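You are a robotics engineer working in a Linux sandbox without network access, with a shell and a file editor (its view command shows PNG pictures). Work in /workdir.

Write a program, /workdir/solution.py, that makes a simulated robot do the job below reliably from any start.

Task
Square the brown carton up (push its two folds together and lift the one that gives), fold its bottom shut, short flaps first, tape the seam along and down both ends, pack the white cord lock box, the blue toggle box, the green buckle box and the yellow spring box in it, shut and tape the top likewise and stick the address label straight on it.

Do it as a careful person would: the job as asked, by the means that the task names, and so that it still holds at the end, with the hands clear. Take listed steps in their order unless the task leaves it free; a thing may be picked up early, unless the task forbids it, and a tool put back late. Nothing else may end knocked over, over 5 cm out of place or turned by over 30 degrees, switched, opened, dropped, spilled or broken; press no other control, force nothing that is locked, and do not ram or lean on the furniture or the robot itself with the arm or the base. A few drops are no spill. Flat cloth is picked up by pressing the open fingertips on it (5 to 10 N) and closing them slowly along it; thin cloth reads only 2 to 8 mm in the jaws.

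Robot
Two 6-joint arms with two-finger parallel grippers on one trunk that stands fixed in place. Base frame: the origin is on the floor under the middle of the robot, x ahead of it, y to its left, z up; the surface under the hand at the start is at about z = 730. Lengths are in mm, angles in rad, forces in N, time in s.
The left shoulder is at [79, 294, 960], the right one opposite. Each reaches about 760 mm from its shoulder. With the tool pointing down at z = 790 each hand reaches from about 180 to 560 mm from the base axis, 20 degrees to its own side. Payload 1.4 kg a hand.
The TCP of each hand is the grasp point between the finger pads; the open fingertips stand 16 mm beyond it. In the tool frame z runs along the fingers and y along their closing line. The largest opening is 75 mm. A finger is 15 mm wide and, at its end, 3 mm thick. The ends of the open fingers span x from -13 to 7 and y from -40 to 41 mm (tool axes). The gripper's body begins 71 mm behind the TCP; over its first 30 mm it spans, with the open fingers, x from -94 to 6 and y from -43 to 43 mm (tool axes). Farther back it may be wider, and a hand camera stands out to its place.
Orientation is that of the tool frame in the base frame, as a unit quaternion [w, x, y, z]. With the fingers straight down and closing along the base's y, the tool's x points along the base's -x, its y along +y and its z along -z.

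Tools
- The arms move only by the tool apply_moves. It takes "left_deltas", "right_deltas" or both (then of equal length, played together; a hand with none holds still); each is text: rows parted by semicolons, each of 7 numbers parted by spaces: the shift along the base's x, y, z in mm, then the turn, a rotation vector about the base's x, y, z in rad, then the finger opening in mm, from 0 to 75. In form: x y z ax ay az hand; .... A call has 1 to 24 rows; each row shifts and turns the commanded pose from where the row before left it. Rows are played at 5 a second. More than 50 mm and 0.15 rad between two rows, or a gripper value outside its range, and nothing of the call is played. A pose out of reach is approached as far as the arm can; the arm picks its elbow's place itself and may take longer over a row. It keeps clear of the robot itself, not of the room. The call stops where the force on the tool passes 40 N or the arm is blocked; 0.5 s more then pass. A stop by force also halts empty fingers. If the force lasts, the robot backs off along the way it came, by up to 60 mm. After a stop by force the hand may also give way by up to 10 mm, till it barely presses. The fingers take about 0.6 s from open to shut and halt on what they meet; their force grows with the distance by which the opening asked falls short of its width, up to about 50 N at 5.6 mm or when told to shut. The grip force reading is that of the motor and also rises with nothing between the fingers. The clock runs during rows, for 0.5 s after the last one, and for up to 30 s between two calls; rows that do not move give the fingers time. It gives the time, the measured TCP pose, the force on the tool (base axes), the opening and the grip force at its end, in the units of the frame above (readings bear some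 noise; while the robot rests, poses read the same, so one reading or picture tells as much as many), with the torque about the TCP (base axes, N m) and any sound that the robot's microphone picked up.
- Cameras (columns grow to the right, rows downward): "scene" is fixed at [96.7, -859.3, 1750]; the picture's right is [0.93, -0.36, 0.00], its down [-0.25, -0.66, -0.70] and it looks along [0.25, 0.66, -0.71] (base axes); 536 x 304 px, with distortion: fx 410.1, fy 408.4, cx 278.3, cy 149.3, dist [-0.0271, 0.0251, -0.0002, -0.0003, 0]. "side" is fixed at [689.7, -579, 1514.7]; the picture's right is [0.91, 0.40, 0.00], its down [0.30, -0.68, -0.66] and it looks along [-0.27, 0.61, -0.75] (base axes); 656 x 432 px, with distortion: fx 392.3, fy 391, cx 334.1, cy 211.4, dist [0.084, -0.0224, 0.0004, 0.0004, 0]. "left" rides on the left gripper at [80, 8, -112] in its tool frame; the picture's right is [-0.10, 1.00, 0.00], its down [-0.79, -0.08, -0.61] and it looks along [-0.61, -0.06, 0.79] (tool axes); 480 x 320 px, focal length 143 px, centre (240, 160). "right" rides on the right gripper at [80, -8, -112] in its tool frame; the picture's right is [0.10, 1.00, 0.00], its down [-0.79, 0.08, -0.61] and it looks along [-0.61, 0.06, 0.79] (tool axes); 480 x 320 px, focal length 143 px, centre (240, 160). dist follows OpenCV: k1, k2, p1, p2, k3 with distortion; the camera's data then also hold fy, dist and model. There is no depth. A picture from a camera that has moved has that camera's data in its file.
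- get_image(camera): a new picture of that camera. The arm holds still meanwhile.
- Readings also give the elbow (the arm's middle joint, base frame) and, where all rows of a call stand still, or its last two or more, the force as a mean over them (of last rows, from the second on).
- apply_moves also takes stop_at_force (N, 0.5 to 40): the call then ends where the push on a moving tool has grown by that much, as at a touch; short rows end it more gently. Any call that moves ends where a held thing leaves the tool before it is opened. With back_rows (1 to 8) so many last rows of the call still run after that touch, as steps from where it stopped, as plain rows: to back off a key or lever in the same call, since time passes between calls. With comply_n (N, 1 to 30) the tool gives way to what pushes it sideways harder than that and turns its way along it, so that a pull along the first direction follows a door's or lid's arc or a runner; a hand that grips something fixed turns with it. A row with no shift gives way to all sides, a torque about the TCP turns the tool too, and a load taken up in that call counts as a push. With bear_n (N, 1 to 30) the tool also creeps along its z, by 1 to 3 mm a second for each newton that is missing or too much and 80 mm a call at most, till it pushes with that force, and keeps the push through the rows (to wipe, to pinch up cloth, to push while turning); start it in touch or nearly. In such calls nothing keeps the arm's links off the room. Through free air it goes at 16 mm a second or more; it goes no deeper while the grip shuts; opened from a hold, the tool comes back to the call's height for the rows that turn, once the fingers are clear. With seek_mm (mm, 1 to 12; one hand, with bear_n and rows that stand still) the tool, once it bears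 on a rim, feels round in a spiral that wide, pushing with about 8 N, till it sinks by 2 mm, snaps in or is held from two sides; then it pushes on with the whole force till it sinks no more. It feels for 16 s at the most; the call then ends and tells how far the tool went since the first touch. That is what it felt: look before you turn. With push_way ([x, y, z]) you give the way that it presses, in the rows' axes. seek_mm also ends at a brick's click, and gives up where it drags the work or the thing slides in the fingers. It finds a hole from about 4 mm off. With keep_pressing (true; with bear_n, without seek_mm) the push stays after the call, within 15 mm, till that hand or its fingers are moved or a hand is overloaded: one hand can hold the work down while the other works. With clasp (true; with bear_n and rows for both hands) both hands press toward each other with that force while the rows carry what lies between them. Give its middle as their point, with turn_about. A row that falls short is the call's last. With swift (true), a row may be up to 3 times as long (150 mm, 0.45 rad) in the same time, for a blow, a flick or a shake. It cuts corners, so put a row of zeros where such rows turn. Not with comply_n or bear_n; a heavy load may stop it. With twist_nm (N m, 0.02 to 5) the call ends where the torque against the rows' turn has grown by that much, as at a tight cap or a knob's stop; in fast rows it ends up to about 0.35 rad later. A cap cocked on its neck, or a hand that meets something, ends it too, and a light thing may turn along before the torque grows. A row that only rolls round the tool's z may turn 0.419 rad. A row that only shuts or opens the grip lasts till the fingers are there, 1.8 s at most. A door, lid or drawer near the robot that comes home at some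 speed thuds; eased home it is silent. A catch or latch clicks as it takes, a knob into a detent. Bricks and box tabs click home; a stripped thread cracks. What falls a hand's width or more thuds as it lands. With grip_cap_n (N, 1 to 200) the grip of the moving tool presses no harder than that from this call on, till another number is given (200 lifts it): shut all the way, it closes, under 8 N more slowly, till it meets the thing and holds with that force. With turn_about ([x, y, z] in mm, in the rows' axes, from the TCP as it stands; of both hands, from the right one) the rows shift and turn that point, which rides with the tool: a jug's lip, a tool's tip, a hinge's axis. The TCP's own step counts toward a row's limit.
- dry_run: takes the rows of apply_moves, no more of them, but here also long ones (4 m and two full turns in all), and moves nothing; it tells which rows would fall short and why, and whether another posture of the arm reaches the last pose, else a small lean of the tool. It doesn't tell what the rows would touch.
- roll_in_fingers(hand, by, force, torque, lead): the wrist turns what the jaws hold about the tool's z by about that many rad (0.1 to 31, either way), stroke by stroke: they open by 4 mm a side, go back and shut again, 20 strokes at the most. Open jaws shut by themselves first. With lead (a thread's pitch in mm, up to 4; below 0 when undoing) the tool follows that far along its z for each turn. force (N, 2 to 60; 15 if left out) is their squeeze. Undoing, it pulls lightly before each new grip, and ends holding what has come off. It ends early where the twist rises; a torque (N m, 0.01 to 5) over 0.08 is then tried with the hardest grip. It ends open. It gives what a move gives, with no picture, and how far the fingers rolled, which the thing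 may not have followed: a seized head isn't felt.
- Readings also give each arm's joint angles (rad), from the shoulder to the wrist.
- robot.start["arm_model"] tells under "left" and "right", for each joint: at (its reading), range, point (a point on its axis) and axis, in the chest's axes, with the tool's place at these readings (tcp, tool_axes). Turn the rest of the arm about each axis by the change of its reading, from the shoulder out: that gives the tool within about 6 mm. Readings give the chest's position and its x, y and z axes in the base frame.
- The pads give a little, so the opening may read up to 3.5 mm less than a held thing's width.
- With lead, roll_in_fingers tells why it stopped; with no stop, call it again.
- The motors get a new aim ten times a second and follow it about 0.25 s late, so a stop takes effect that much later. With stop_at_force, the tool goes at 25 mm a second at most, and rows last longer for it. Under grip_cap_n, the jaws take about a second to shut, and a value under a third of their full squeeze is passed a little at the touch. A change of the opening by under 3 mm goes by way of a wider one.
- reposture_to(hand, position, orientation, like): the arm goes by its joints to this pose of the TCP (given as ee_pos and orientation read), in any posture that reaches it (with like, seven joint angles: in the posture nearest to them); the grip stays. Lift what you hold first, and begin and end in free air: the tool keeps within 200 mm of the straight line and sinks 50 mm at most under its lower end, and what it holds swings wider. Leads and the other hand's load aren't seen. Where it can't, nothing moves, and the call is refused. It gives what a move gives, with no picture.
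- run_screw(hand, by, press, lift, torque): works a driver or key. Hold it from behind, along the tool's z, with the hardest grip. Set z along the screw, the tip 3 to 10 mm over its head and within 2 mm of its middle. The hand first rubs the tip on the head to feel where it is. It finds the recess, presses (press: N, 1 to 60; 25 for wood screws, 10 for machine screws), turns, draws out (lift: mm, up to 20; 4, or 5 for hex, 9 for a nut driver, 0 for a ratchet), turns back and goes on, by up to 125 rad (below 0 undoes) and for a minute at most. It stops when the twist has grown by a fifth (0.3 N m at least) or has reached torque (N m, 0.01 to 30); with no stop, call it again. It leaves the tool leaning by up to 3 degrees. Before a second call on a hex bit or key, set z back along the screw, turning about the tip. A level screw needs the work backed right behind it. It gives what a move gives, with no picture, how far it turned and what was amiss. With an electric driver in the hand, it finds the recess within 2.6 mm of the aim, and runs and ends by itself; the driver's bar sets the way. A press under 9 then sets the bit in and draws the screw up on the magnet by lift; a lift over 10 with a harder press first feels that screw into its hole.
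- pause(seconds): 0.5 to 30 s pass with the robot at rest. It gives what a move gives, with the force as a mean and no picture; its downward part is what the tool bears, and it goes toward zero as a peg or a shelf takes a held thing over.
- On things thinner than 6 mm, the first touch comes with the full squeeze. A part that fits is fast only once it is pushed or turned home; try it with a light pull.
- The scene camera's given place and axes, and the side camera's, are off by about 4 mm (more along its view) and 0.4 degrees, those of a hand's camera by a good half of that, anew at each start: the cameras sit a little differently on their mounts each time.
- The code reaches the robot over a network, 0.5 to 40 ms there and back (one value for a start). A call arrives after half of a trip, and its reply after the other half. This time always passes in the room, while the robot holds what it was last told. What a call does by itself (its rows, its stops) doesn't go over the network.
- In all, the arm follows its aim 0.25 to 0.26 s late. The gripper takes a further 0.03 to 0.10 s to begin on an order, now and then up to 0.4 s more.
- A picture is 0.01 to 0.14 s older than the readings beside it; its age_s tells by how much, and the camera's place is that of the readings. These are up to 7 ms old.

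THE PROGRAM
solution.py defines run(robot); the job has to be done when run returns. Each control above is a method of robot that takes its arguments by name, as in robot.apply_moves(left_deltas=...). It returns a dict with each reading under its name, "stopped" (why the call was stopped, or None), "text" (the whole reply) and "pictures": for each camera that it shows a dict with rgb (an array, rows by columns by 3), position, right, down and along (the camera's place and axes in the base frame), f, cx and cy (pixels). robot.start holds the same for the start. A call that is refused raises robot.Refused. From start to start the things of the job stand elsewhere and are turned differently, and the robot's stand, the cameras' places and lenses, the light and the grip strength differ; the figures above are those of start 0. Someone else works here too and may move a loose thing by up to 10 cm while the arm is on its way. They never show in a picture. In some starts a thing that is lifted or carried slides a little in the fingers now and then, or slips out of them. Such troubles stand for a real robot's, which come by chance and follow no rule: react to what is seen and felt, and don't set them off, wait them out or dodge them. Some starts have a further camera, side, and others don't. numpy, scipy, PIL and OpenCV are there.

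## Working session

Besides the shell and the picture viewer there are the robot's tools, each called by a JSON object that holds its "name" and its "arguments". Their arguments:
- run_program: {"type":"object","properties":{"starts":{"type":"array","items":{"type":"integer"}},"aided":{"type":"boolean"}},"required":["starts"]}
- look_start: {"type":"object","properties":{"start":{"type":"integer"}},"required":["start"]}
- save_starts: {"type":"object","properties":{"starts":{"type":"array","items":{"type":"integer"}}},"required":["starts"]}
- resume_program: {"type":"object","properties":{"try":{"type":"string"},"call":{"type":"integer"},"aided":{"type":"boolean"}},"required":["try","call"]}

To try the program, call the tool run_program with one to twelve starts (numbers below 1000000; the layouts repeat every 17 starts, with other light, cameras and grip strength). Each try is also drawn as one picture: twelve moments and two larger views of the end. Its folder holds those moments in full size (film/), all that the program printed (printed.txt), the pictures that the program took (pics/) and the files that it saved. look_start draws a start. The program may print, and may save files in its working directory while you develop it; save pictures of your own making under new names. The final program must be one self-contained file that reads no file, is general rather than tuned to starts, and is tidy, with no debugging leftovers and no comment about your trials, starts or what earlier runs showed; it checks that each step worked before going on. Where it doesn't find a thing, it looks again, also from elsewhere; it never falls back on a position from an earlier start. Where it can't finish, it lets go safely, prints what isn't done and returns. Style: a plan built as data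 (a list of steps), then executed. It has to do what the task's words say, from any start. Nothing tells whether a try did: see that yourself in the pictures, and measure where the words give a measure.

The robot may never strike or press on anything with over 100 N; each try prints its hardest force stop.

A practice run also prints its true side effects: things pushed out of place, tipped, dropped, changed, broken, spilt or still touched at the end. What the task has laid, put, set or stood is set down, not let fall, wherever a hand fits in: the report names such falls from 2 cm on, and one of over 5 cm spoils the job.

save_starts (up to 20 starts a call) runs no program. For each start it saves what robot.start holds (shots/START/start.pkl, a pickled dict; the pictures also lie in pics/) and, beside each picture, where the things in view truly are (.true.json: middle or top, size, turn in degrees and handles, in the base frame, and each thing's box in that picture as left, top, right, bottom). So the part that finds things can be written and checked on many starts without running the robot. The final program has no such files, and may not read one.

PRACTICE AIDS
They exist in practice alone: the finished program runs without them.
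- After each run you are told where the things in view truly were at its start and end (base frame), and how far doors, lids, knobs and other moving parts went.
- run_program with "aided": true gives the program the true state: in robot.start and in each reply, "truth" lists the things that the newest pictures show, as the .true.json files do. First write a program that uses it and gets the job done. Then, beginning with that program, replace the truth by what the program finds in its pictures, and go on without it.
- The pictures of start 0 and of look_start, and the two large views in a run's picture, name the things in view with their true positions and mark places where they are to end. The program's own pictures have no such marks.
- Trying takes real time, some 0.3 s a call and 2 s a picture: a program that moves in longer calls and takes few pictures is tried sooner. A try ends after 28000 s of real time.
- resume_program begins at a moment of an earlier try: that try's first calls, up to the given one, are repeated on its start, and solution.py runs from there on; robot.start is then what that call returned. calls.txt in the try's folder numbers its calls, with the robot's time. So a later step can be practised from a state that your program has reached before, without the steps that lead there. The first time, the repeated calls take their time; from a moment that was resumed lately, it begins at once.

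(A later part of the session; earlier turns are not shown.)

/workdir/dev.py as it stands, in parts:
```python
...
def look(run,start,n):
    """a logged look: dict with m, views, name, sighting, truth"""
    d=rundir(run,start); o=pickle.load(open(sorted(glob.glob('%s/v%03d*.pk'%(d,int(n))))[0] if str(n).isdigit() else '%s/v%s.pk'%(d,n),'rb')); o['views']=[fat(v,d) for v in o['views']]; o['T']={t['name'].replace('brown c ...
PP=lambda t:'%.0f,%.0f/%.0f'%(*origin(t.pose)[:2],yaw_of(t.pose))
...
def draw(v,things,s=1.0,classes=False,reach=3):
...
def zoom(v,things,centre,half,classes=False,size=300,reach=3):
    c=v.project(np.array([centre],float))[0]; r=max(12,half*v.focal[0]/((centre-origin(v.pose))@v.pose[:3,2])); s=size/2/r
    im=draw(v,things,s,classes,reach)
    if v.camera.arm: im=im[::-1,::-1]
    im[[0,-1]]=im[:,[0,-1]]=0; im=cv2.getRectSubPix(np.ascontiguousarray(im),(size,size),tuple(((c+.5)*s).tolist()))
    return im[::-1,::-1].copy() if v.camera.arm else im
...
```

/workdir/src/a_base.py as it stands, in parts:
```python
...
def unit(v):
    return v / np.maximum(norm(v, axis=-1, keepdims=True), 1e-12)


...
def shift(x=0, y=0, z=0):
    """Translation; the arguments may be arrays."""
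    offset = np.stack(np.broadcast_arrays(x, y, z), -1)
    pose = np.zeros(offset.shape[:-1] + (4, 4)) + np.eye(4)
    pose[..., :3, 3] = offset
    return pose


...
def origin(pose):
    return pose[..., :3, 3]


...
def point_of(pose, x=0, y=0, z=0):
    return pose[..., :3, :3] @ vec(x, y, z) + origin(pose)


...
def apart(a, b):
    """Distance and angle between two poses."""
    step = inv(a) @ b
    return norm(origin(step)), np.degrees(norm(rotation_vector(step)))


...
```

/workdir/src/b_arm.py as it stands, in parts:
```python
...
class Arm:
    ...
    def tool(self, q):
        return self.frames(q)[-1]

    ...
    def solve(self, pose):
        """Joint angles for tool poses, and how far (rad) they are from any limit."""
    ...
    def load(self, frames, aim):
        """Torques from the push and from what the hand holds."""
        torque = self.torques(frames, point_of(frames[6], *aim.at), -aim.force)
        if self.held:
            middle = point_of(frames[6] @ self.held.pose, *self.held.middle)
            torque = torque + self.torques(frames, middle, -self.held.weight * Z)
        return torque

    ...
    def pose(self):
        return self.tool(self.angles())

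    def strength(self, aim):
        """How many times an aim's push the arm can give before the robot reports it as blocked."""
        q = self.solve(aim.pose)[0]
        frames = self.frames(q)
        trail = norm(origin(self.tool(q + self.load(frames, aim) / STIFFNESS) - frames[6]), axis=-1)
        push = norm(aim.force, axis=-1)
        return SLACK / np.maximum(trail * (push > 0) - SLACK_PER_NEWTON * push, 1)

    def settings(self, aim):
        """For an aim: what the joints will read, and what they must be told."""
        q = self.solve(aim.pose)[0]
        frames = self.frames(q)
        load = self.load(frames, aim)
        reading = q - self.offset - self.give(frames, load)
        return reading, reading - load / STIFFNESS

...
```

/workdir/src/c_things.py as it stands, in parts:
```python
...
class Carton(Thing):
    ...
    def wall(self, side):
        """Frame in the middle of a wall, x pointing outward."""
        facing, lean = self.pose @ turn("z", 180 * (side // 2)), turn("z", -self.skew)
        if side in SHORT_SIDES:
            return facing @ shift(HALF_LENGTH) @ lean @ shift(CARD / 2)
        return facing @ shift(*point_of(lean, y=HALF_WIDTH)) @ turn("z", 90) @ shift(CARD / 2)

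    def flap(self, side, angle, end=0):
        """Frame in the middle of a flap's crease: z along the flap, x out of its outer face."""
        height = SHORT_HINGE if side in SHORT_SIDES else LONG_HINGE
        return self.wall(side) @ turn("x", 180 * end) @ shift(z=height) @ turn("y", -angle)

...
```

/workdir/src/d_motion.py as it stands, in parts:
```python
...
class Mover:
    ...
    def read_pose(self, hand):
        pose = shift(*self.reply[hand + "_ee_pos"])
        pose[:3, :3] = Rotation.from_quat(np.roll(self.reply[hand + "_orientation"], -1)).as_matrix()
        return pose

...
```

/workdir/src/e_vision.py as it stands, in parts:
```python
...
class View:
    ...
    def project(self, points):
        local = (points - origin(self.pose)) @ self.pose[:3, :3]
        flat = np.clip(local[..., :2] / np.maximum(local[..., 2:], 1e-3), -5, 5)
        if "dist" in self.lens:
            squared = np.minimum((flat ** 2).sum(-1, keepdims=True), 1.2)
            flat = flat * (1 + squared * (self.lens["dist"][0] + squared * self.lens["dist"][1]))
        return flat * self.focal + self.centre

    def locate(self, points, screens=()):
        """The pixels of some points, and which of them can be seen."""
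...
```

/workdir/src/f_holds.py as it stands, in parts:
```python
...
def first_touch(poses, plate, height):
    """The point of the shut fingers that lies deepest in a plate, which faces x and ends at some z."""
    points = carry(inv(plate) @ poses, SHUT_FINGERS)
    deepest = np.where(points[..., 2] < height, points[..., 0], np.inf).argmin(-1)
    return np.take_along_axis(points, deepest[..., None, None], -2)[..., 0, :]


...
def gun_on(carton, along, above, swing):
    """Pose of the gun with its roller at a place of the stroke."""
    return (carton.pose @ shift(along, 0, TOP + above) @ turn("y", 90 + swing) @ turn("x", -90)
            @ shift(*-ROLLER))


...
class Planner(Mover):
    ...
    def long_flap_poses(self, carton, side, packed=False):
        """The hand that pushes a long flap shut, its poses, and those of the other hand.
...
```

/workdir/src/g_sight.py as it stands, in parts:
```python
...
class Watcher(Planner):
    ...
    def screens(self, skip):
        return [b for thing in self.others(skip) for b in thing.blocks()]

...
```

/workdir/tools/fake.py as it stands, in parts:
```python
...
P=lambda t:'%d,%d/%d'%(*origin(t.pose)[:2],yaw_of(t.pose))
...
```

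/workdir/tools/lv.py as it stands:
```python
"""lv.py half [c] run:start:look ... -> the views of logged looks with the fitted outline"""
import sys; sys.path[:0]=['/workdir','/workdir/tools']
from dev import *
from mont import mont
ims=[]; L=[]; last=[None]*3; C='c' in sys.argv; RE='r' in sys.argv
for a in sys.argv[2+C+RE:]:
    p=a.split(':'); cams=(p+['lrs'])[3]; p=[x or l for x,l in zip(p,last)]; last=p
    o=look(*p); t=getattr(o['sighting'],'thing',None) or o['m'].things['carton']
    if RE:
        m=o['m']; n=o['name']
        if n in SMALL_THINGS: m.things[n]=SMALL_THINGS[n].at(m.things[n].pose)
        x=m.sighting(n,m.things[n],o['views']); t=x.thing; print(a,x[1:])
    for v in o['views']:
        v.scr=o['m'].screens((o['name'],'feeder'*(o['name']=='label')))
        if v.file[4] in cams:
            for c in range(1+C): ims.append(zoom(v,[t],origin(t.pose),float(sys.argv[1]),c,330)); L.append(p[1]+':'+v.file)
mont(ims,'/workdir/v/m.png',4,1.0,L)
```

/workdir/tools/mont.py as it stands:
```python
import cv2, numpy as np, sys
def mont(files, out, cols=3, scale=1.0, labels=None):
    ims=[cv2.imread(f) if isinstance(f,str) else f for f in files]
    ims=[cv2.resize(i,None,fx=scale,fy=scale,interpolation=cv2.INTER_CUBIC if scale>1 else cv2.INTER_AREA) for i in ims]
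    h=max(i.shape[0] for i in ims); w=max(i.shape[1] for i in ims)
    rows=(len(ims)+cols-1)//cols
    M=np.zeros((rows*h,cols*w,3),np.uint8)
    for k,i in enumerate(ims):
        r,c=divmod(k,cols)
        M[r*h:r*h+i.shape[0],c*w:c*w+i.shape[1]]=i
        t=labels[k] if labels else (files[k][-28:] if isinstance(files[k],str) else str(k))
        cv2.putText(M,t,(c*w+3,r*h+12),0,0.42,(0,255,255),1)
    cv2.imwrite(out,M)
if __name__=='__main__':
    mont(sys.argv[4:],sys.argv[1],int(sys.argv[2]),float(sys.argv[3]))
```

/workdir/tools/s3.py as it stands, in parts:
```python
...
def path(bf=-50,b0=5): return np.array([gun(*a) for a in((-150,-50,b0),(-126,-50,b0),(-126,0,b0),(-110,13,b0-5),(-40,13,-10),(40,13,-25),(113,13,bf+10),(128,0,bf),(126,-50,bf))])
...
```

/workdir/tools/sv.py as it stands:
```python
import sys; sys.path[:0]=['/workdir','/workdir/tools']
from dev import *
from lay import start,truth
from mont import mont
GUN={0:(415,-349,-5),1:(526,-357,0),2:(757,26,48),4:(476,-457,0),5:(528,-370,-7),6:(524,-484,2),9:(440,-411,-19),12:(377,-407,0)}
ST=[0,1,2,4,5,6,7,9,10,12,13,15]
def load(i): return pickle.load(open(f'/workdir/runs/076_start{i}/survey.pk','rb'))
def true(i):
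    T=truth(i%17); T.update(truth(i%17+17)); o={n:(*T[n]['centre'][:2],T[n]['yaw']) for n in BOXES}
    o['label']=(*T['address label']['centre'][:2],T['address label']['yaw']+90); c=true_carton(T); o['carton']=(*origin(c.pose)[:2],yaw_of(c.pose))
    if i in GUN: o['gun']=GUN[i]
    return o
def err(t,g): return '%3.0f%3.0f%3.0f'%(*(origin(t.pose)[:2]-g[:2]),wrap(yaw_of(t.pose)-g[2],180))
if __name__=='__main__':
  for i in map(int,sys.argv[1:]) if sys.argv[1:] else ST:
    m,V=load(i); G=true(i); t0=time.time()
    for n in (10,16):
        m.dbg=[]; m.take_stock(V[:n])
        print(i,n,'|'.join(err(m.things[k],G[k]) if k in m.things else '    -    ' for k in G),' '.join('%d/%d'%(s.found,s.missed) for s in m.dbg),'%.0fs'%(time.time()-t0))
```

```bash
cd /workdir; cat > /tmp/t2.py <<'E'
import sys; sys.path[:0]=['/workdir','/workdir/tools']
from fake import *
def trail(a,aim):
    r,t=a.settings(aim); return norm(origin(a.tool(r)-a.tool(t))), (t-r)
for f in sorted(glob.glob('runs/079_start*/v*righ.pk')):
    m=pickle.load(open(f,'rb'))['m']; a=m.arms['right']; c=m.things['carton']
    P6=[gun_on(c,*p)@inv(a.held.pose) for p in STROKE.values()]
    print(f[9:-7],P(c),'now %.0f'%apart(a.command,m.read_pose('right'))[0],np.round(m.reply['right_wrist_force'],1),[round(trail(a,Aim(p))[0]) for p in P6],(trail(a,Aim(P6[0]))[1]*1000).round(),a.solve(P6[0])[0].round(2))
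E
OMP_NUM_THREADS=1 python /tmp/t2.py; tools/lh 79 7 240 345
```

```text
start0/v383 427,-57/124 now 35 [-1.   0.4 -2.8] [43, 41, 42, 45, 46, 48, 49, 48] [ -0. -25. -26. -95.   0.  -5.] [-0.  -0.   2.1 -0.5  0.9  0.1]
start10/v265 489,-53/125 now 37 [ 0.6  0.1 -3.4] [46, 44, 45, 47, 48, 50, 51, 48] [ -0. -29. -26. -94.   0.  -5.] [-0.   0.2  1.8 -0.5  0.9  0.1]
start10/v354 501,-50/130 now 39 [ 0.3 -0.1 -3.3] [46, 45, 45, 47, 47, 49, 50, 47] [ -0. -30. -25. -92.   0.  -5.] [-0.   0.4  1.7 -0.4  0.9  0.1]
start11/v237 429,-54/126 now 35 [-0.5 -0.1 -3.6] [44, 42, 43, 45, 46, 48, 49, 48] [ -0. -26. -25. -94.   1.  -5.] [-0.   0.1  2.  -0.5  0.9  0.1]
start11/v326 439,-42/136 now 31 [ 0.3 -0.1 -3.1] [43, 42, 42, 44, 44, 46, 48, 44] [ -0. -29. -25. -88.   1.  -5.] [ 0.   0.3  1.8 -0.5  0.8  0.1]
start11/v887 395,-56/132 now 34 [-0.1 -0.8 -3.3] [39, 37, 38, 40, 42, 44, 46, 42] [ -0. -25. -23. -90.   1.  -5.] [-0.   0.2  2.2 -0.8  0.8  0.1]
start13/v241 435,-56/122 now 47 [ 0.5  0.3 -4.6] [44, 43, 44, 46, 47, 49, 49, 48] [  0. -26. -26. -96.  -0.  -5.] [-0.   0.   2.1 -0.5  1.   0.1]
start13/v325 440,-44/138 now 31 [-0.2  0.1 -3.1] [41, 40, 40, 42, 43, 45, 47, 42] [ -0. -29. -25. -86.  -0.  -5.] [ 0.   0.3  1.7 -0.4  0.7  0.1]
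start16/v1051 424,-20/137 now 33 [-0.3 -0.3 -4.3] [42, 40, 40, 42, 43, 45, 47, 43] [ -0. -28. -24. -90.   0.  -5.] [ 0.1  0.3  2.  -0.8  0.8  0.1]
start16/v1107 425,-20/137 now 32 [-0.4 -0.9 -3.7] [42, 40, 40, 42, 43, 45, 46, 43] [ -0. -28. -24. -89.   0.  -5.] [ 0.1  0.3  2.  -0.7  0.8  0.1]
start16/v236 432,-56/125 now 46 [ 1.7 -0.6 -3.7] [43, 42, 43, 45, 46, 48, 49, 48] [ -0. -26. -26. -95.   0.  -5.] [-0.   0.1  2.  -0.5  0.9  0.1]
start16/v324 437,-44/137 now 33 [-0.4  0.2 -3.8] [41, 40, 41, 42, 43, 45, 47, 43] [ -0. -28. -25. -86.   0.  -5.] [ 0.   0.3  1.8 -0.5  0.8  0.1]
start16/v689 430,-54/125 now 37 [ 1.  -0.8 -3.8] [42, 40, 40, 43, 44, 47, 47, 45] [ -0. -26. -24. -94.   0.  -5.] [-0.   0.2  2.2 -0.8  0.9  0.1]
start16/v779 478,-52/138 now 34 [ 0.6  0.5 -3.2] [42, 41, 41, 43, 43, 44, 45, 40] [ -0. -31. -24. -85.   0.  -5.] [-0.   0.5  1.7 -0.7  0.7  0.1]
start16/v855 477,-53/138 now 32 [ 0.4 -0.1 -4.9] [42, 41, 41, 42, 43, 44, 44, 40] [ -0. -31. -24. -84.   0.  -5.] [-0.   0.5  1.7 -0.7  0.7  0.1]
start16/v977 423,-19/137 now 33 [-0.3  0.3 -3.6] [41, 40, 40, 42, 43, 45, 46, 43] [ -0. -28. -24. -89.   0.  -5.] [ 0.1  0.3  2.  -0.8  0.8  0.1]
start4/v237 428,-55/126 now 44 [ 0.9 -0.2 -3.5] [43, 42, 43, 45, 46, 48, 49, 47] [ -0. -27. -25. -94.  -0.  -5.] [-0.   0.1  2.  -0.5  0.9  0.1]
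start4/v326 439,-47/137 now 32 [ 1.  -0.2 -2.9] [41, 40, 41, 42, 43, 45, 46, 42] [ -0. -29. -25. -86.  -0.  -5.] [-0.   0.3  1.7 -0.5  0.7  0.1]
start4/v772 428,-56/124 now 30 [-0.2 -0.3 -3. ] [42, 40, 41, 43, 45, 47, 47, 45] [ -0. -26. -24. -95.  -0.  -5.] [-0.   0.2  2.2 -0.8  0.9  0.1]
start4/v863 479,-48/138 now 30 [ 0.3  0.  -3.3] [43, 42, 42, 43, 44, 45, 45, 41] [ -0. -32. -24. -86.  -0.  -5.] [-0.   0.6  1.7 -0.7  0.7  0.1]
start6/v271 431,-55/122 now 37 [-0.5  0.2 -2.9] [44, 43, 44, 46, 47, 49, 49, 49] [ -0. -26. -26. -97.  -0.  -5.] [-0.  -0.   2.1 -0.5  1.   0.1]
start6/v358 440,-46/137 now 34 [-0.1  0.5 -3. ] [41, 40, 41, 42, 43, 45, 47, 43] [ -0. -29. -25. -86.  -0.  -5.] [ 0.   0.3  1.8 -0.4  0.8  0.1]
start6/v735 429,-59/115 now 45 [ 1.3 -0.5 -3.8] [44, 42, 42, 45, 46, 47, 46, 46] [  -0.  -24.  -25. -101.   -0.   -5.] [-0.   0.   2.4 -0.8  1.1  0.1]
start6/v825 472,-5/132 now 36 [-0.3 -0.1 -3.6] [47, 45, 45, 47, 48, 49, 50, 47] [ -0. -30. -24. -94.   0.  -5.] [ 0.1  0.4  1.9 -0.7  0.9  0.1]
start7/v274 430,-56/122 now 47 [ 0.7 -0.2 -4.7] [44, 43, 44, 46, 47, 49, 49, 48] [ -0. -25. -26. -96.   0.  -5.] [-0.  -0.   2.1 -0.5  1.   0.1]
#242 cc 264/23 lrs 400,35/100 sk1 [90 53 90 53] err [-6 2 0] -0.3 sk1 fl[100 54 100 53]
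#249 sc 211/8 lrs 431,-61/124 sk2 [90 52 90 52] err [-6 0 0] -0.2 sk3 fl[100 54 100 53]
#269 cc 116/3 ls 432,-60/124 sk2 [90 51 90 52] err [-5 1 0] -0.1 sk3 fl[100 54 100 53]
#273 cc 66/25 ls 431,-57/123 sk5 err [-6 4 0] -1.3 sk3 fl[100 91 100 90]
#274 held right 60/5 lrs 548,-239/130 err [-7 -1 1] 15.7 tilt 91
#290 tacked L[-4 2 -6][-1 2 25] R[7 -5 0][2 0 3]
 !! 296 heard: snap
#296 cut L[-2 -2 -1][0 0 0] R[5 1 6][-1 -1 1] true 440,-65/125 sk3 [100 91 100 90] roller [136 -11 2] swing -24 axis [2 57 -2]
 !! 298 stopped in row 13 (right hand): the arm was blocked
 !! 298 stop right trail 85mm 15deg F[0 -1 -4] push [0 0 0]
#298 TROUBLE tape the bottom from one end: the arm stopped (stopped in row 13 (right hand): the arm was blocked
#302 put gun 391,-391/75
 !! 304 heard: thud
 !! 305 stopped (right hand): the held thing left the tool
#316 sc 214/8 lrs 434,-65/125 sk4 [90 87 90 90] err [-6 0 0] 0.1 sk3 fl[100 91 100 90]
#337 TROUBLE tape the bottom from one end: the gun is not to be seen
```

```bash
cd /workdir; for s in 0 4 6 7 10 11 13 16; do echo -n "$s: "; grep -E "fold [0-9-]+ |== (5|6|18|19) |long held" runs/079_start$s/log.txt | sed -E 's/^== ([0-9]+).*/\n   [\1]/; s/.*fold ([0-9-]+) ([0-9.]+).*/\1@\2/; s/.*long held.* true ([^ ]+) .*/(\1)/; s/.*long held.*//' | tr '\n' ' '; echo; done
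```

```text
0:     [5] 15@8.1 17@9.9 18@11.8 57@6.0 87@6.0 (438,-1/118)     [6] 26@6.7 47@6.1 63@6.1 81@6.0 (440,-4/118) 
4:     [5] 21@7.3 42@6.7 71@6.0 90@6.0 (399,38/101)     [6] 22@7.2 47@6.1 70@6.0 89@6.0 (396,37/102)     [18] 41@6.0 65@6.0 84@6.0 (393,15/103)     [19] 16@8.0 26@8.8 43@8.7 70@7.2 88@7.0 (390,16/104) 
6:     [5] 26@6.7 50@6.0 72@6.0 90@6.0 (397,39/100)     [6] 24@7.0 48@6.0 73@6.0 90@6.0 (392,36/102)     [18] 30@6.3 49@6.0 65@6.0 80@6.2 88@7.1 (398,62/101)     [19] 24@7.0 44@6.4 62@6.3 77@6.3 90@6.8 (394,61/102) 
7:     [5] 27@6.6 50@6.0 71@6.0 90@6.0 (410,35/99)     [6] 26@6.8 50@6.0 74@6.0 90@6.0 (405,33/100) 
10:     [5] 19@7.6 38@7.2 72@6.0 89@6.0 (484,-99/68)     [6] 30@6.3 54@6.0 76@6.0 90@6.3 (482,-95/67) 
11:     [5] 25@6.9 47@6.2 69@6.0 88@6.0 (395,38/98)     [6] 24@7.1 49@6.0 72@6.0 90@6.0 (388,36/100)     [18] 21@7.3 46@6.3 67@6.0 88@6.0 (403,63/120)     [19] 21@7.3 37@7.3 56@7.0 75@6.6 89@6.9 (400,63/121) 
13:     [5] 27@6.6 48@6.0 70@6.0 90@6.0 (374,35/98)     [6] 25@6.9 40@7.0 58@6.8 82@6.0 (370,30/99) 
16:     [5] 25@6.9 49@6.0 69@6.0 87@6.0 (402,33/96)     [6] 25@6.9 50@6.0 74@6.0 90@6.0 (397,30/99)     [18] 27@6.6 47@6.1 69@6.0 87@6.0 (405,59/100)     [19] 22@7.2 41@6.9 60@6.5 82@6.0 (405,59/100) 
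```

```bash
cd /workdir; cat > /tmp/t3.py <<'E'
import sys; sys.path[:0]=['/workdir','/workdir/tools']
from fake import *
for st,k,side in ((0,5,FAR),(4,5,FAR),(6,5,FAR),(10,5,FAR),(4,19,NEAR),(11,18,FAR),(0,6,NEAR)):
    m=pickle.load(open('runs/079_start%d/step%02d.pk'%(st,k),'rb'))['m']; c=m.things['carton']; m.whim=0
    h,p,b=m.long_flap_poses(c,side,k==18)
    F=np.array([c.flap(side,a)@shift(CARD/2) for a in LONG_FOLD])
    z=(inv(c.wall(side))@p.poses[1])[:3,:3]
    print(st,k,P(c),h,'%.0f %.0f'%(p.merit,b.merit),'z',z[:,2].round(1),'x',z[:,0].round(1),'touch',first_touch(p.poses,F,FLAP)[1:5,1:].round().tolist(),'str',m.arms[b.hand].strength(Aim(b.poses[1],0,-8*c.wall(4-side)[:3,0])).round(2))
E
OMP_NUM_THREADS=1 python /tmp/t3.py;  python tools/lv.py 200 79:0:176
```

```text
0 5 400,-7/116 left 30 29 z [-0.2 -0.8 -0.6] x [-1.   0.3  0. ] touch [[0.0, 62.0], [4.0, 60.0], [4.0, 62.0], [4.0, 64.0]] str 1.27
4 5 400,38/102 left 23 30 z [-0.  -0.7 -0.7] x [-0.9 -0.3  0.4] touch [[9.0, 76.0], [-10.0, 64.0], [-10.0, 66.0], [-10.0, 68.0]] str 1.88
6 5 400,35/101 left 23 30 z [-0.  -0.7 -0.7] x [-0.9 -0.3  0.4] touch [[9.0, 76.0], [-10.0, 64.0], [-10.0, 66.0], [-10.0, 68.0]] str 3.24
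10 5 466,-47/86 right 4 30 z [ 0.3  0.6 -0.7] x [-0.9  0.4  0. ] touch [[-9.0, 74.0], [-3.0, 74.0], [-0.0, 74.0], [11.0, 65.0]] str 22.0
4 19 396,15/102 right 30 26 z [ 0.1 -0.4 -0.9] x [-0.3  0.9 -0.4] touch [[7.0, 74.0], [6.0, 73.0], [-0.0, 59.0], [-0.0, 61.0]] str 22.0
11 18 407,61/120 left 30 26 z [-0.2 -0.5 -0.8] x [-1.  -0.1  0.3] touch [[1.0, 61.0], [1.0, 63.0], [1.0, 66.0], [1.0, 67.0]] str 1.94
0 6 443,-1/118 right 30 29 z [-0.2 -0.5 -0.8] x [ 0.7  0.5 -0.5] touch [[1.0, 75.0], [-4.0, 66.0], [-4.0, 67.0], [-4.0, 68.0]] str 3.13
```

View /workdir/v/m.png

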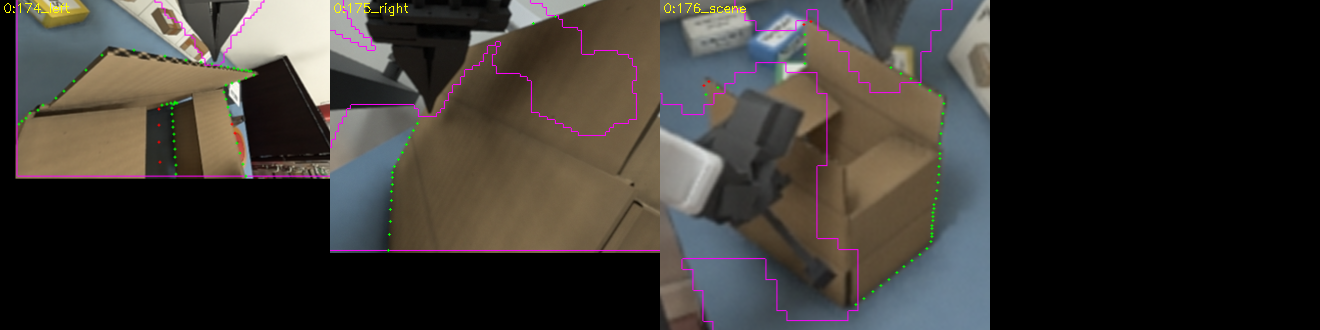

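```bash
cd /workdir; tools/lg 79 7 "gun|TROU" 300 370; tools/lg 79 10 "yellow|TROU|!!" 620 690;  tools/lg 79 13 "white|TROU|!!" 415 490; tail -25 runs/079_start7/printed.txt | cut -c1-200
```

```text
#302 put gun 391,-391/75
#316 see gun 8/201 d3.8 lrs 398,-396/77 err [-97 21 2] -12.2 tilt 176
#321 see gun 12/314 d6.3 slrs 400,-381/83 err [-95 36 2] -6.2 tilt 176
#327 see gun 11/388 d4.9 slrs 407,-383/87 err [-88 34 2] -2.4 tilt 176
#332 see gun 6/361 d2.5 slrs 425,-385/93 err [-70 32 2] 4.3 tilt 176
#337 see gun 6/296 d9.9 slrs 397,-374/78 err [-98 43 2] -10.5 tilt 176
#337 TROUBLE tape the bottom from one end: the gun is not to be seen
#347 see gun 31/224 d1.6 lrs 418,-425/102 err [-77 -8 2] 12.6 tilt 176
#352 see gun 30/318 d2.3 slrs 416,-415/105 err [-79 2 2] 15.8 tilt 176
#357 see gun 13/250 d9.0 slrs 400,-445/68 err [-95 -28 2] -20.7 tilt 176
#363 see gun 4/232 d25.9 slrs 397,-383/88 err [-98 34 2] -1.4 tilt 176
#363 TROUBLE tape the bottom from one end: the gun is not to be seen
#624 see yellow 64/5 d1.6 lrs 440,420/0 err [10 -1 0] 0.2
#629 confirm yellow 66/8 d1.1 lrs 436,420/1 err [6 -1 0] 0.6
 !! 634 heard: thud
 !! 634 stopped in row 18 (left hand): the held thing left the tool; the commanded pose is now the measured one
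 !! 634 stop left trail 144mm 8deg F[0 0 0] push [0 0 0]
#634 TROUBLE pack box 3 of 4: the arm stopped (stopped in row 18 (left hand): the held thing left the tool; the commanded pose is now the measured one)
#644 see yellow 17/4 d14.3 lrs 483,258/-93 err [-20 -6 29] 80.4
#649 see yellow 25/0 d7.3 slrs 511,263/7 err [8 -1 0] -0.2
#654 see yellow 7/0 d18.0 slrs 645,516/-2 err [142 252 8] -9.1
#659 see yellow 6/0 d43.5 slrs 650,518/-8 err [147 254 7] -15.3
#664 see yellow 4/2 d19.2 slrs 649,540/-53 err [146 276 7] -59.8
#664 confirm yellow 1/63 d46.1 lrs 513,182/9 err [10 -82 0] 2.1
#664 see yellow 0/0 d60.5 lrs 428,342/-90 err [-75 78 30] 83.0
#669 see yellow 0/0 d60.5 slrs 428,342/-90 err [-75 78 30] 83.0
#674 see yellow 6/1 d43.5 slrs 645,516/-6 err [142 252 7] -13.2
#679 see yellow 3/0 d45.3 slrs 686,502/-26 err [183 238 9] -33.4
#684 see yellow 3/0 d43.7 slrs 656,522/-4 err [153 258 0] -10.9
#684 TROUBLE pack box 3 of 4: the yellow spring box is not to be seen
#417 see white 23/0 d1.5 lrs 328,238/-12 err [-3 3 0] 0.1
#422 confirm white 25/0 d1.6 lrs 328,238/-12 err [-3 3 0] -0.2
 !! 429 stopped in row 6 (left hand): the held thing left the tool; the commanded pose is now the measured one
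 !! 429 stop left trail 33mm 0deg F[-1 1 0] push [0 0 0]
#429 TROUBLE pack box 1 of 4: the arm stopped (stopped in row 6 (left hand): the held thing left the tool; the commanded pose is now the measured one)
#439 see white 8/6 d9.2 lrs 142,175/89 err [-190 -48 0] -85.1
#445 see white 28/11 d8.9 slrs 150,214/-91 err [-182 -9 8] -85.1
#451 see white 22/0 d34.1 slrs 642,-110/-86 err [310 -333 7] -79.8
#457 see white 0/0 d59.4 slrs 794,234/-92 err [462 11 0] -86.0
#462 see white 0/0 d59.4 slrs 794,108/-102 err [462 -115 0] 84.0
#462 see white 17/9 d2.7 lrs 142,288/-92 err [-190 65 0] -86.0
#467 see white 19/7 d2.7 slrs 142,169/-90 err [-190 -54 0] -84.4
#472 see white 22/0 d14.1 slrs 627,174/-89 err [295 -49 7] -83.5
#477 see white 22/0 d33.7 slrs 642,-107/-87 err [310 -330 7] -81.0
#482 see white 16/0 d13.8 slrs 590,-312/-129 err [258 -535 30] 56.6
#482 drag white cord lock box 211,59/-90 [-52]
END step 8 troubles #468 sim 770 real 1074 cpu 78 pics 168
```

```bash
cd /workdir; cat > tools/fv.py <<'E'
"""fv.py run:start:look[:cams] ... -> whole views of logged looks, with believed (blue), fitted (outline) and true (yellow) places"""
import sys; sys.path[:0]=['/workdir','/workdir/tools']
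from dev import *
from mont import mont
ims=[]; L=[]; last=[None]*3; C='c' in sys.argv
for a in sys.argv[1+C:]:
    p=a.split(':'); cams=(p+['lrs'])[3]; p=[x or l for x,l in zip(p,last)]; last=p
    o=look(*p); n=o['name']; t=getattr(o['sighting'],'thing',None) or o['m'].things['carton']; T=o['T'].get({'gun':'red tape gun','label':'address label','stuck label':'address label'}.get(n,n))
    if n in o['m'].things: print(a,'believed',PP(o['m'].things[n]),'true',T and T['centre'])
    for v in o['views']:
        if v.file[4] not in cams: continue
        v.scr=o['m'].screens((n,)); s=400/v.size[0]; im=draw(v,[t],s,C)
        if v.camera.arm: im=im[::-1,::-1].copy()
        for P,c in ((n in o['m'].things and origin(o['m'].things[n].pose),(255,0,0)),(bool(T) and vec(*T['centre']),(0,255,255))):
            if P is not False: cv2.circle(im,tuple((v.project(P[None])[0]*s).astype(int).tolist()),14,c,1)
        ims.append(cv2.resize(im[::-1,::-1].copy() if v.camera.arm else im,(400,266))); L.append(p[1]+':'+v.file)
mont(ims,'/workdir/v/m.png',3,1.0,L)
E
OMP_NUM_THREADS=1 python tools/fv.py 79:10:644 79:10:649:l 79:10:654:r 79:10:659:l 79:13:439:ls 79:13:445:l
```

```text
79:10:644 believed 512,186/9 true [503.0, 264.0, 748.0]
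79:10:649:l believed 512,186/9 true [503.0, 264.0, 748.0]
79:10:654:r believed 512,186/9 true [503.0, 264.0, 748.0]
79:10:659:l believed 512,186/9 true [503.0, 264.0, 748.0]
79:13:439:ls believed 331,243/-12 true [332.0, 223.0, 748.0]
79:13:445:l believed 331,243/-12 true [332.0, 223.0, 748.0]
```

View /workdir/v/m.png

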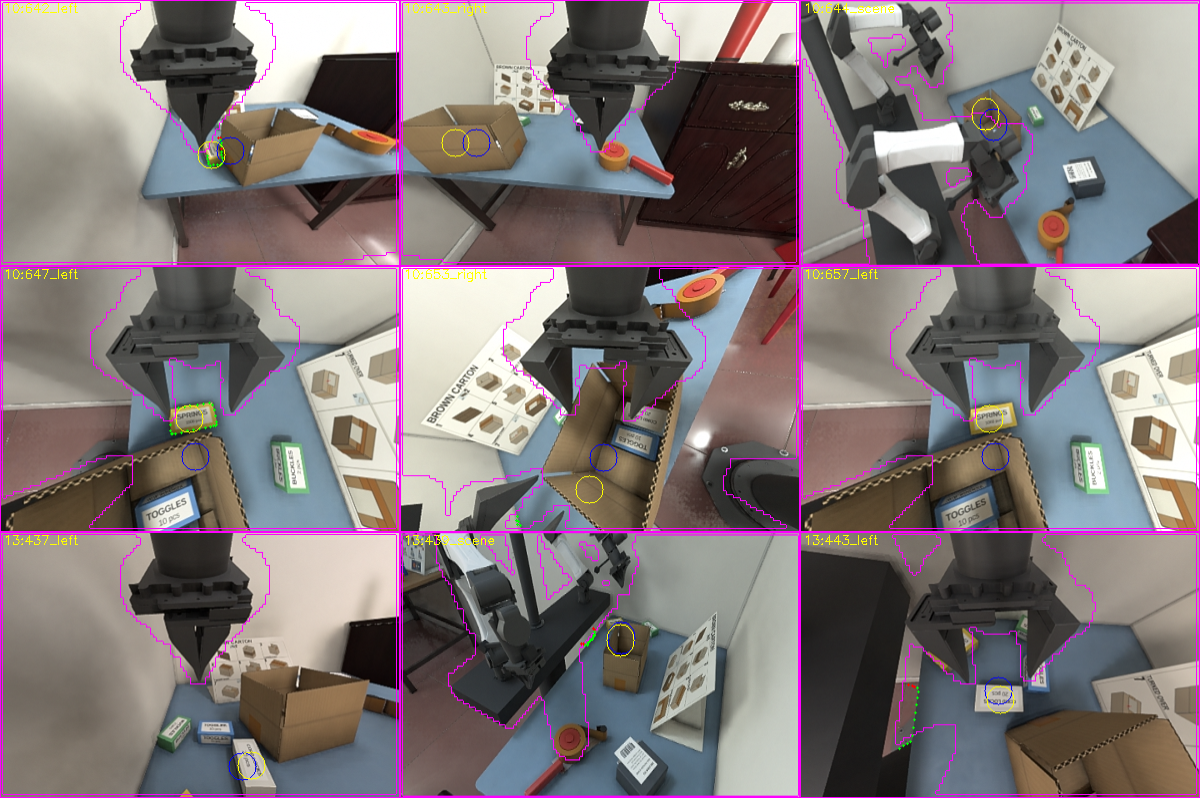

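```bash
cd /workdir; tools/lg 79 11 "blue|TROU|!!|put" 440 620 | cut -c1-130; OMP_NUM_THREADS=1 python tools/lv.py 120 79:11:464:l 79:11:505:l 79:11:540:l 79:11:573:l 2>&1 | tail -1; ls runs/079_start11 | grep bluc | tr '\n' ' '
```

```text
#458 see blue 68/4 d2.8 lrs 623,440/-48 err [4 0 0] 1.2
#463 confirm blue 69/6 d1.2 lrs 625,441/-49 err [6 1 0] 0.4
#470 TROUBLE pack box 2 of 4: the fingers missed the blue toggle box
#479 see blue 7/35 d42.4 lrs 561,568/8 err [-64 125 29] 57.4
#484 see blue 135/17 d1.1 slrs 630,445/-49 err [5 2 0] -0.1
#489 see blue 88/10 d1.4 slrs 630,446/-49 err [5 3 0] 0.3
#494 confirm blue 73/6 d1.2 lrs 630,446/-49 err [5 3 0] -0.0
#500 TROUBLE pack box 2 of 4: the fingers missed the blue toggle box
#510 see blue 72/12 d3.5 lrs 639,451/-47 err [7 3 0] 2.7
#516 see blue 131/19 d1.2 slrs 638,450/-50 err [6 2 0] 0.2
#521 see blue 90/9 d1.4 slrs 637,451/-50 err [5 3 0] 0.0
#526 confirm blue 72/6 d1.2 lrs 638,450/-50 err [6 2 0] -0.2
#533 TROUBLE pack box 2 of 4: the fingers missed the blue toggle box
#542 see blue 73/18 d3.2 lrs 645,456/-50 err [7 4 0] 1.8
#547 see blue 128/22 d1.2 slrs 644,455/-51 err [6 3 0] 0.7
#552 see blue 89/12 d1.5 slrs 644,456/-51 err [6 4 0] 0.7
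#552 confirm blue 56/0 d1.5 lrs 644,456/-51 err [6 4 0] 0.8
#566 see blue 35/9 d4.8 lrs 646,457/-53 err [8 5 0] -0.5
#572 confirm blue 75/2 d1.2 lrs 642,456/-51 err [4 4 0] 1.1
#579 TROUBLE pack box 2 of 4: the fingers missed the blue toggle box
#589 see blue 26/5 d10.1 lrs 651,460/-51 err [9 5 -1] -1.0
#594 see blue 128/20 d1.2 slrs 647,458/-50 err [5 3 0] 0.1
#599 see blue 87/14 d1.5 slrs 646,459/-50 err [4 4 0] 0.2
#604 confirm blue 70/3 d1.2 lrs 647,458/-50 err [5 3 0] 0.2
#611 put blue 530,330/0
#620 see blue 43/6 d1.4 lrs 530,335/-1 err [5 2 0] 0.9
IndexError: list index out of range
v041bluc.pk v109bluc.pk v199bluc.pk v275bluc.pk v289bluc.pk v366bluc.pk v379bluc.pk v392bluc.pk v463bluc.pk v494bluc.pk v526bluc.pk v552bluc.pk v572bluc.pk v604bluc.pk v625bluc.pk 
```

```bash
cd /workdir; tools/lh 79 0 440 446; echo; tools/lh 79 4 700 735; echo; tools/lh 79 11 775 935 "confirm (gun|blue|yellow|green|white)|see gun|put gun"
```

```text
#441 cc 102/0 ls 433,-64/124 sk2 [90 90 90 88] err [2 1 0] -0.2 sk3 fl[100 91 98 90]
#445 cc 83/6 ls 432,-60/123 sk0 [90 26 90 27] err [-1 4 0] -1.2 sk3 fl[100 91 98 90]
#445 TROUBLE tape the bottom from one end: the flaps are not held down
END step 8 troubles #445 sim 840

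#701 cc 157/10 lrs 394,17/104 sk-2 [90 50 90 50] err [4 2 0] -0.1 sk-2 fl[100 52 88 51]
#708 sc 145/29 lrs 431,-61/124 sk-1 [90 50 90 49] err [4 1 0] 0.8 sk-2 fl[100 52 88 51]
#728 cc 80/3 ls 430,-60/123 sk-2 [90 50 90 49] err [3 2 0] -0.0 sk-2 fl[100 52 88 51]
#732 cc 36/8 ls 424,-57/122 sk-4 [90 26 90 33] err [-3 4 0] -0.5 sk-2 fl[100 90 90 90]
#732 TROUBLE tape the top from one end: the flaps are not held down

#775 cc 143/4 lrs 405,62/121 sk-2 [90 51 90 50] err [5 -2 0] 0.3 sk-2 fl[100 52 88 51]
#782 sc 136/9 lrs 401,-62/132 sk-2 [90 51 90 49] err [5 -3 0] 0.2 sk-2 fl[100 52 88 51]
#802 cc 72/3 ls 402,-60/131 sk-2 [90 50 90 49] err [5 -1 0] 0.1 sk-2 fl[100 52 88 51]
#806 cc 51/10 ls 395,-56/132 sk-3 [90 26 90 26] err [-1 3 0] 0.4 sk-2 fl[100 90 90 90]
#806 TROUBLE tape the top from one end: the flaps are not held down
#824 sc 138/8 lrs 402,-59/132 sk-2 [90 50 90 54] err [6 0 0] 0.3 sk-2 fl[100 52 88 53]
#843 cc 75/2 ls 401,-60/131 sk-2 [90 50 90 53] err [5 -1 0] 0.1 sk-2 fl[100 52 88 53]
#847 cc 54/10 ls 396,-56/131 sk-3 [90 26 90 26] err [0 3 0] 0.1 sk-2 fl[100 90 90 90]
#847 TROUBLE tape the top from one end: the flaps are not held down
#864 sc 177/9 lrs 402,-61/131 sk-1 [90 51 90 54] err [5 -2 0] -0.1 sk-2 fl[100 52 88 53]
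#882 cc 77/1 ls 401,-59/131 sk-2 [90 51 90 52] err [5 -1 0] 0.1 sk-2 fl[100 52 88 53]
#886 cc 35/20 ls 396,-56/132 sk-3 err [0 2 0] 0.8 sk-2 fl[100 90 90 90]
#887 held right 65/10 lrs 536,-223/86 err [6 -5 0] -30.7 tilt 91
#893 steer L[-5 5 -4][-2 2 27] R[8 -4 3][5 -4 -4]
 !! 894 heard: snap, rip
#894 steer L[-5 5 -3][-2 2 28] R[7 -4 0][4 -5 -4]
#895 steer L[-5 5 -3][-2 2 28] R[7 -5 0][4 -5 -5]
#899 steer L[-5 5 -4][0 2 26] R[0 -1 0][0 -2 1]
#900 steer L[-5 4 -3][-1 2 26] R[1 0 0][-1 0 4]
#901 steer L[-5 4 -3][-1 2 27] R[5 -4 0][2 -1 2]
#902 steer L[-5 4 -3][-2 2 27] R[5 -4 0][1 0 2]
#902 tacked L[-5 4 -3][-2 2 27] R[5 -4 0][1 0 2]
#905 steer L[-1 0 -1][0 0 1] R[6 -2 1][2 0 2]
#906 steer L[-1 0 0][1 1 1] R[6 -2 1][2 -1 2]
#907 steer L[-2 0 -1][1 0 1] R[6 -2 0][1 0 3]
 !! 908 heard: snap
#908 cut L[-2 0 -1][1 0 -1] R[-1 3 2][-1 0 -2] true 396,-59/131 sk-2 [100 90 90 90] roller [140 11 -3] swing -24 axis [-7 57 -1]
#919 sc 118/7 ls 401,-59/131 sk-1 err [5 0 0] 0.2 sk-2 fl[100 90 90 90]
#919 tape [0 2 7 6 6 6 6 6 6 6]
#924 tape [2 2 7 6 6 6 6 6 6 6]
#929 tape [2 2 7 6 6 6 6 6 6 6]
#929 TROUBLE tape the top from one end: not yet as it should be
END step 21 troubles #929 sim 1543
```

```bash
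cd /workdir; tools/lh 79 16 680 830 "confirm (gun|blue|yellow|green|white)|see gun|put gun"; tools/lg 79 16 "tape \[|TROU|!!" 830 1200 | cut -c1-140; tail -5 runs/079_start16/printed.txt | cut -c1-300
```

```text
#684 cc 101/0 ls 436,-57/124 sk0 [90 50 90 50] err [2 1 0] -0.1 sk0 fl[100 52 87 52]
#688 cc 48/25 ls 430,-54/126 sk-1 err [-3 3 0] 1.8 sk0 fl[100 90 90 90]
#689 held right 69/10 lrs 548,-236/76 err [1 -4 0] -34.9 tilt 91
#695 steer L[-5 1 -5][-2 2 26] R[6 -5 -1][4 -5 -4]
 !! 696 heard: snap, rip
#696 steer L[-5 1 -5][-2 1 26] R[3 -7 -5][4 -4 -6]
#697 steer L[-5 1 -5][-2 1 25] R[3 -7 -4][2 -5 -5]
#702 steer L[-5 1 -5][-1 1 26] R[1 -1 0][0 0 0]
#703 steer L[-5 1 -5][0 1 25] R[2 -1 -1][-1 -1 5]
#704 steer L[-5 1 -5][-2 1 25] R[9 -7 1][2 -1 2]
#705 steer L[-5 1 -5][-1 2 25] R[8 -8 0][2 -1 2]
#705 tacked L[-5 1 -5][-1 2 25] R[8 -8 0][2 -1 2]
#708 steer L[0 -1 -1][1 0 0] R[10 -7 1][1 0 2]
#709 steer L[0 -1 -1][2 0 1] R[9 -7 1][1 1 2]
#710 steer L[-1 -1 -2][1 1 0] R[9 -7 0][0 0 3]
 !! 711 heard: snap
#711 cut L[-1 -1 -2][0 0 0] R[6 1 6][-1 0 -1] true 434,-58/124 sk0 [100 90 90 90] roller [129 6 0] swing -23 axis [-4 57 0]
#722 sc 102/1 ls 434,-56/124 sk1 err [0 2 0] -0.0 sk0 fl[100 90 90 90]
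#722 tape [nan nan 4 5 5 5 5 5 5 5]
#727 tape [3 3 4 5 5 6 6 6 6 6]
== 22 turn the carton round #727 1260s
#727 sc 144/8 lrs 435,-57/124 sk1 err [1 0 0] 0.1 sk0 fl[100 90 90 90]
#727 clasp 460,-0/52 [21, 27]
#735 cc 73/6 lrs 435,-58/124 sk0 err [2 0 0] -0.1 sk0 fl[100 90 90 90]
#742 sc 107/12 lrs 473,-3/58 sk0 err [3 1 0] -0.1 sk0 fl[100 90 90 90]
#742 clasp 470,-45/-52 [20, 21]
#749 cc 100/0 lrs 470,-5/58 sk1 err [1 -1 0] -0.4 sk0 fl[nan 90 90 90]
#756 sc 145/3 lrs 479,-51/138 sk-1 err [4 1 0] -0.7 sk0 fl[90 90 100 90]
== 23 tape the top from the other end #756 1317s
#774 cc 123/6 ls 478,-52/139 sk0 err [2 0 0] -0.3 sk0 fl[90 90 100 90]
#778 cc 103/0 ls 479,-52/139 sk-1 err [3 0 0] -0.3 sk0 fl[90 90 100 90]
#779 held right 50/17 lrs 635,-197/72 err [1 -5 1] -56.0 tilt 90
#785 steer L[-8 12 -2][-5 4 25] R[1 -1 -3][5 -3 -4]
#786 steer L[-8 12 -2][-6 2 24] R[0 -3 -7][4 -3 -5]
#787 steer L[-8 12 -2][-5 4 24] R[0 -3 -7][2 -3 -5]
#792 steer L[-8 12 -1][-4 3 24] R[4 -1 1][0 0 0]
#793 steer L[-8 12 -1][-4 3 25] R[6 -1 1][1 0 4]
#794 steer L[-8 12 -1][-4 3 25] R[14 -6 2][1 0 2]
#795 steer L[-9 12 -2][-5 2 24] R[14 -7 1][2 -1 2]
#795 tacked L[-9 12 -2][-5 2 24] R[14 -7 1][2 -1 2]
#798 steer L[1 1 -1][0 -1 0] R[16 -7 2][2 -1 3]
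#799 steer L[1 1 -1][1 0 1] R[16 -5 2][2 0 1]
#800 steer L[1 2 -1][0 -1 0] R[13 -4 2][1 0 2]
 !! 801 heard: snap
#801 cut L[1 2 -1][1 0 0] R[7 2 7][0 0 -1] true 476,-52/139 sk0 [90 90 100 90] roller [126 13 2] swing -23 axis [-12 56 -1]
#812 sc 99/1 ls 478,-51/139 sk0 err [2 1 0] -0.4 sk0 fl[90 90 100 90]
#812 tape [nan nan 6 6 6 4 4 4 4 4]
#817 tape [2 2 6 6 6 6 6 6 6 6]
#822 tape [2 2 6 6 6 6 6 6 6 6]
#822 TROUBLE tape the top from the other end: not yet as it should be
 !! 877 heard: snap
#888 tape [nan nan 6 6 4 4 4 4 4 4]
#893 tape [2 2 6 6 6 6 6 6 6 6]
#898 tape [2 2 6 6 6 6 6 6 6 6]
#898 TROUBLE tape the top from the other end: not yet as it should be
 !! 920 stopped in row 8 (right hand): the held thing left the tool; the commanded pose is now the measured one
 !! 920 stop right trail 16mm 1deg F[0 0 1] push [0 0 0]
#920 TROUBLE tape the top from the other end: the arm stopped (stopped in row 8 (right hand): the held thing left the tool; the commanded po
 !! 984 heard: snap, rip
 !! 999 heard: snap
#1010 tape [nan nan 5 4 4 5 5 5 5 5]
#1015 tape [2 2 6 6 6 6 6 6 7 6]
#1020 tape [2 2 6 6 6 6 6 6 7 6]
#1020 TROUBLE tape the top from the other end: not yet as it should be
 !! 1058 heard: snap, rip
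 !! 1069 left hand out of reach, approached as far as the arm can: row 19 (row 19: the arm would meet the robot's body; short by 13.0 mm and
 !! 1069 stop left trail 21mm 3deg F[1 0 0] push [0 0 0]
#1069 TROUBLE tape the top from the other end: the arm stopped (out of reach)
 !! 1075 heard: snap
 !! 1114 heard: snap, rip
 !! 1128 heard: snap
#1139 tape [nan nan 5 4 4 4 4 4 4 5]
#1144 tape [2 2 6 6 6 6 6 6 6 6]
#1149 tape [2 2 6 6 6 6 6 6 6 6]
#1149 TROUBLE tape the top from the other end: not yet as it should be
END step 23 failed #1154 sim 1961 real 2986 cpu 131 pics 360
```

```bash
cd /workdir; for s in 4 6 10 11 13 16; do echo -n "$s: "; grep "tape \[" runs/079_start$s/log.txt | sed -E 's/^(#[0-9]+).*\[ *([a-z0-9.-]+) +([a-z0-9.-]+) +([a-z0-9.-]+).*/\1 \2 \3 \4;/' | tr -d '.' | tr '\n' ' '; echo; done
cat > /tmp/t4.py <<'E'
import sys; sys.path[:0]=['/workdir','/workdir/tools']
from dev import *
from mont import mont
ims=[];L=[]
for a in sys.argv[1:]:
    r,s,n=a.split(':'); o=look(r,s,n+'cart'); c=o['m'].things['carton']; p=point_of(c.pose,-END,0,TOP-20)
    v=max(o['views'],key=lambda v:-unit(origin(v.pose)-p)@c.pose[:3,0]*v.focal[0]/norm(origin(v.pose)-p)*v.locate(p[None])[1][0])
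    ims.append(zoom(v,[],p,110,size=330)); L.append(s+':'+v.file)
mont(ims,'/workdir/v/m.png',4,1.0,L)
E
ls runs/079_start4 runs/079_start16 | grep cart | tr '\n' ' '
```

```text
4: #268 nan nan 7; #274 4 5 7; #359 nan nan 7; #365 4 4 7; #805 nan nan 6; #810 3 3 9; #894 nan nan 6; #900 4 5 6; 
6: #304 nan nan 3; #309 3 4 6; #391 nan nan 3; #397 5 5 5; #768 nan nan 5; #773 3 4 6; #856 nan nan 4; #862 5 5 5; 
10: #295 nan nan 7; #301 4 4 7; #387 nan nan 6; #393 4 4 6; 
11: #270 2 2 6; #275 3 3 6; #359 nan nan 6; #366 3 4 6; #919 0 2 7; #924 2 2 7; #929 2 2 7; 
13: #274 5 5 6; #356 4 5 6; 
16: #267 nan nan 3; #272 3 4 6; #357 nan nan 6; #363 4 4 6; #722 nan nan 4; #727 3 3 4; #812 nan nan 6; #817 2 2 6; #822 2 2 6; #888 nan nan 6; #893 2 2 6; #898 2 2 6; #1010 nan nan 5; #1015 2 2 6; #1020 2 2 6; #1139 nan nan 5; #1144 2 2 6; #1149 2 2 6; 
v1010cart.pk v1015cart.pk v1020cart.pk v1139cart.pk v1144cart.pk v1149cart.pk v267cart.pk v272cart.pk v357cart.pk v363cart.pk v722cart.pk v727cart.pk v812cart.pk v817cart.pk v822cart.pk v888cart.pk v893cart.pk v898cart.pk v268cart.pk v274cart.pk v359cart.pk v365cart.pk v805cart.pk v810cart.pk v894cart.pk v900cart.pk 
```

```bash
cd /workdir; OMP_NUM_THREADS=1 python /tmp/t4.py 79:16:272 79:16:727 79:16:822 79:16:1149 79:11:275 79:11:929 79:4:810 79:4:900; cp v/m.png v/m1.png; OMP_NUM_THREADS=1 python tools/lv.py 170 79:0:445 79:4:732 79:11:806 79:11:886
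```

```text
(no output)
```

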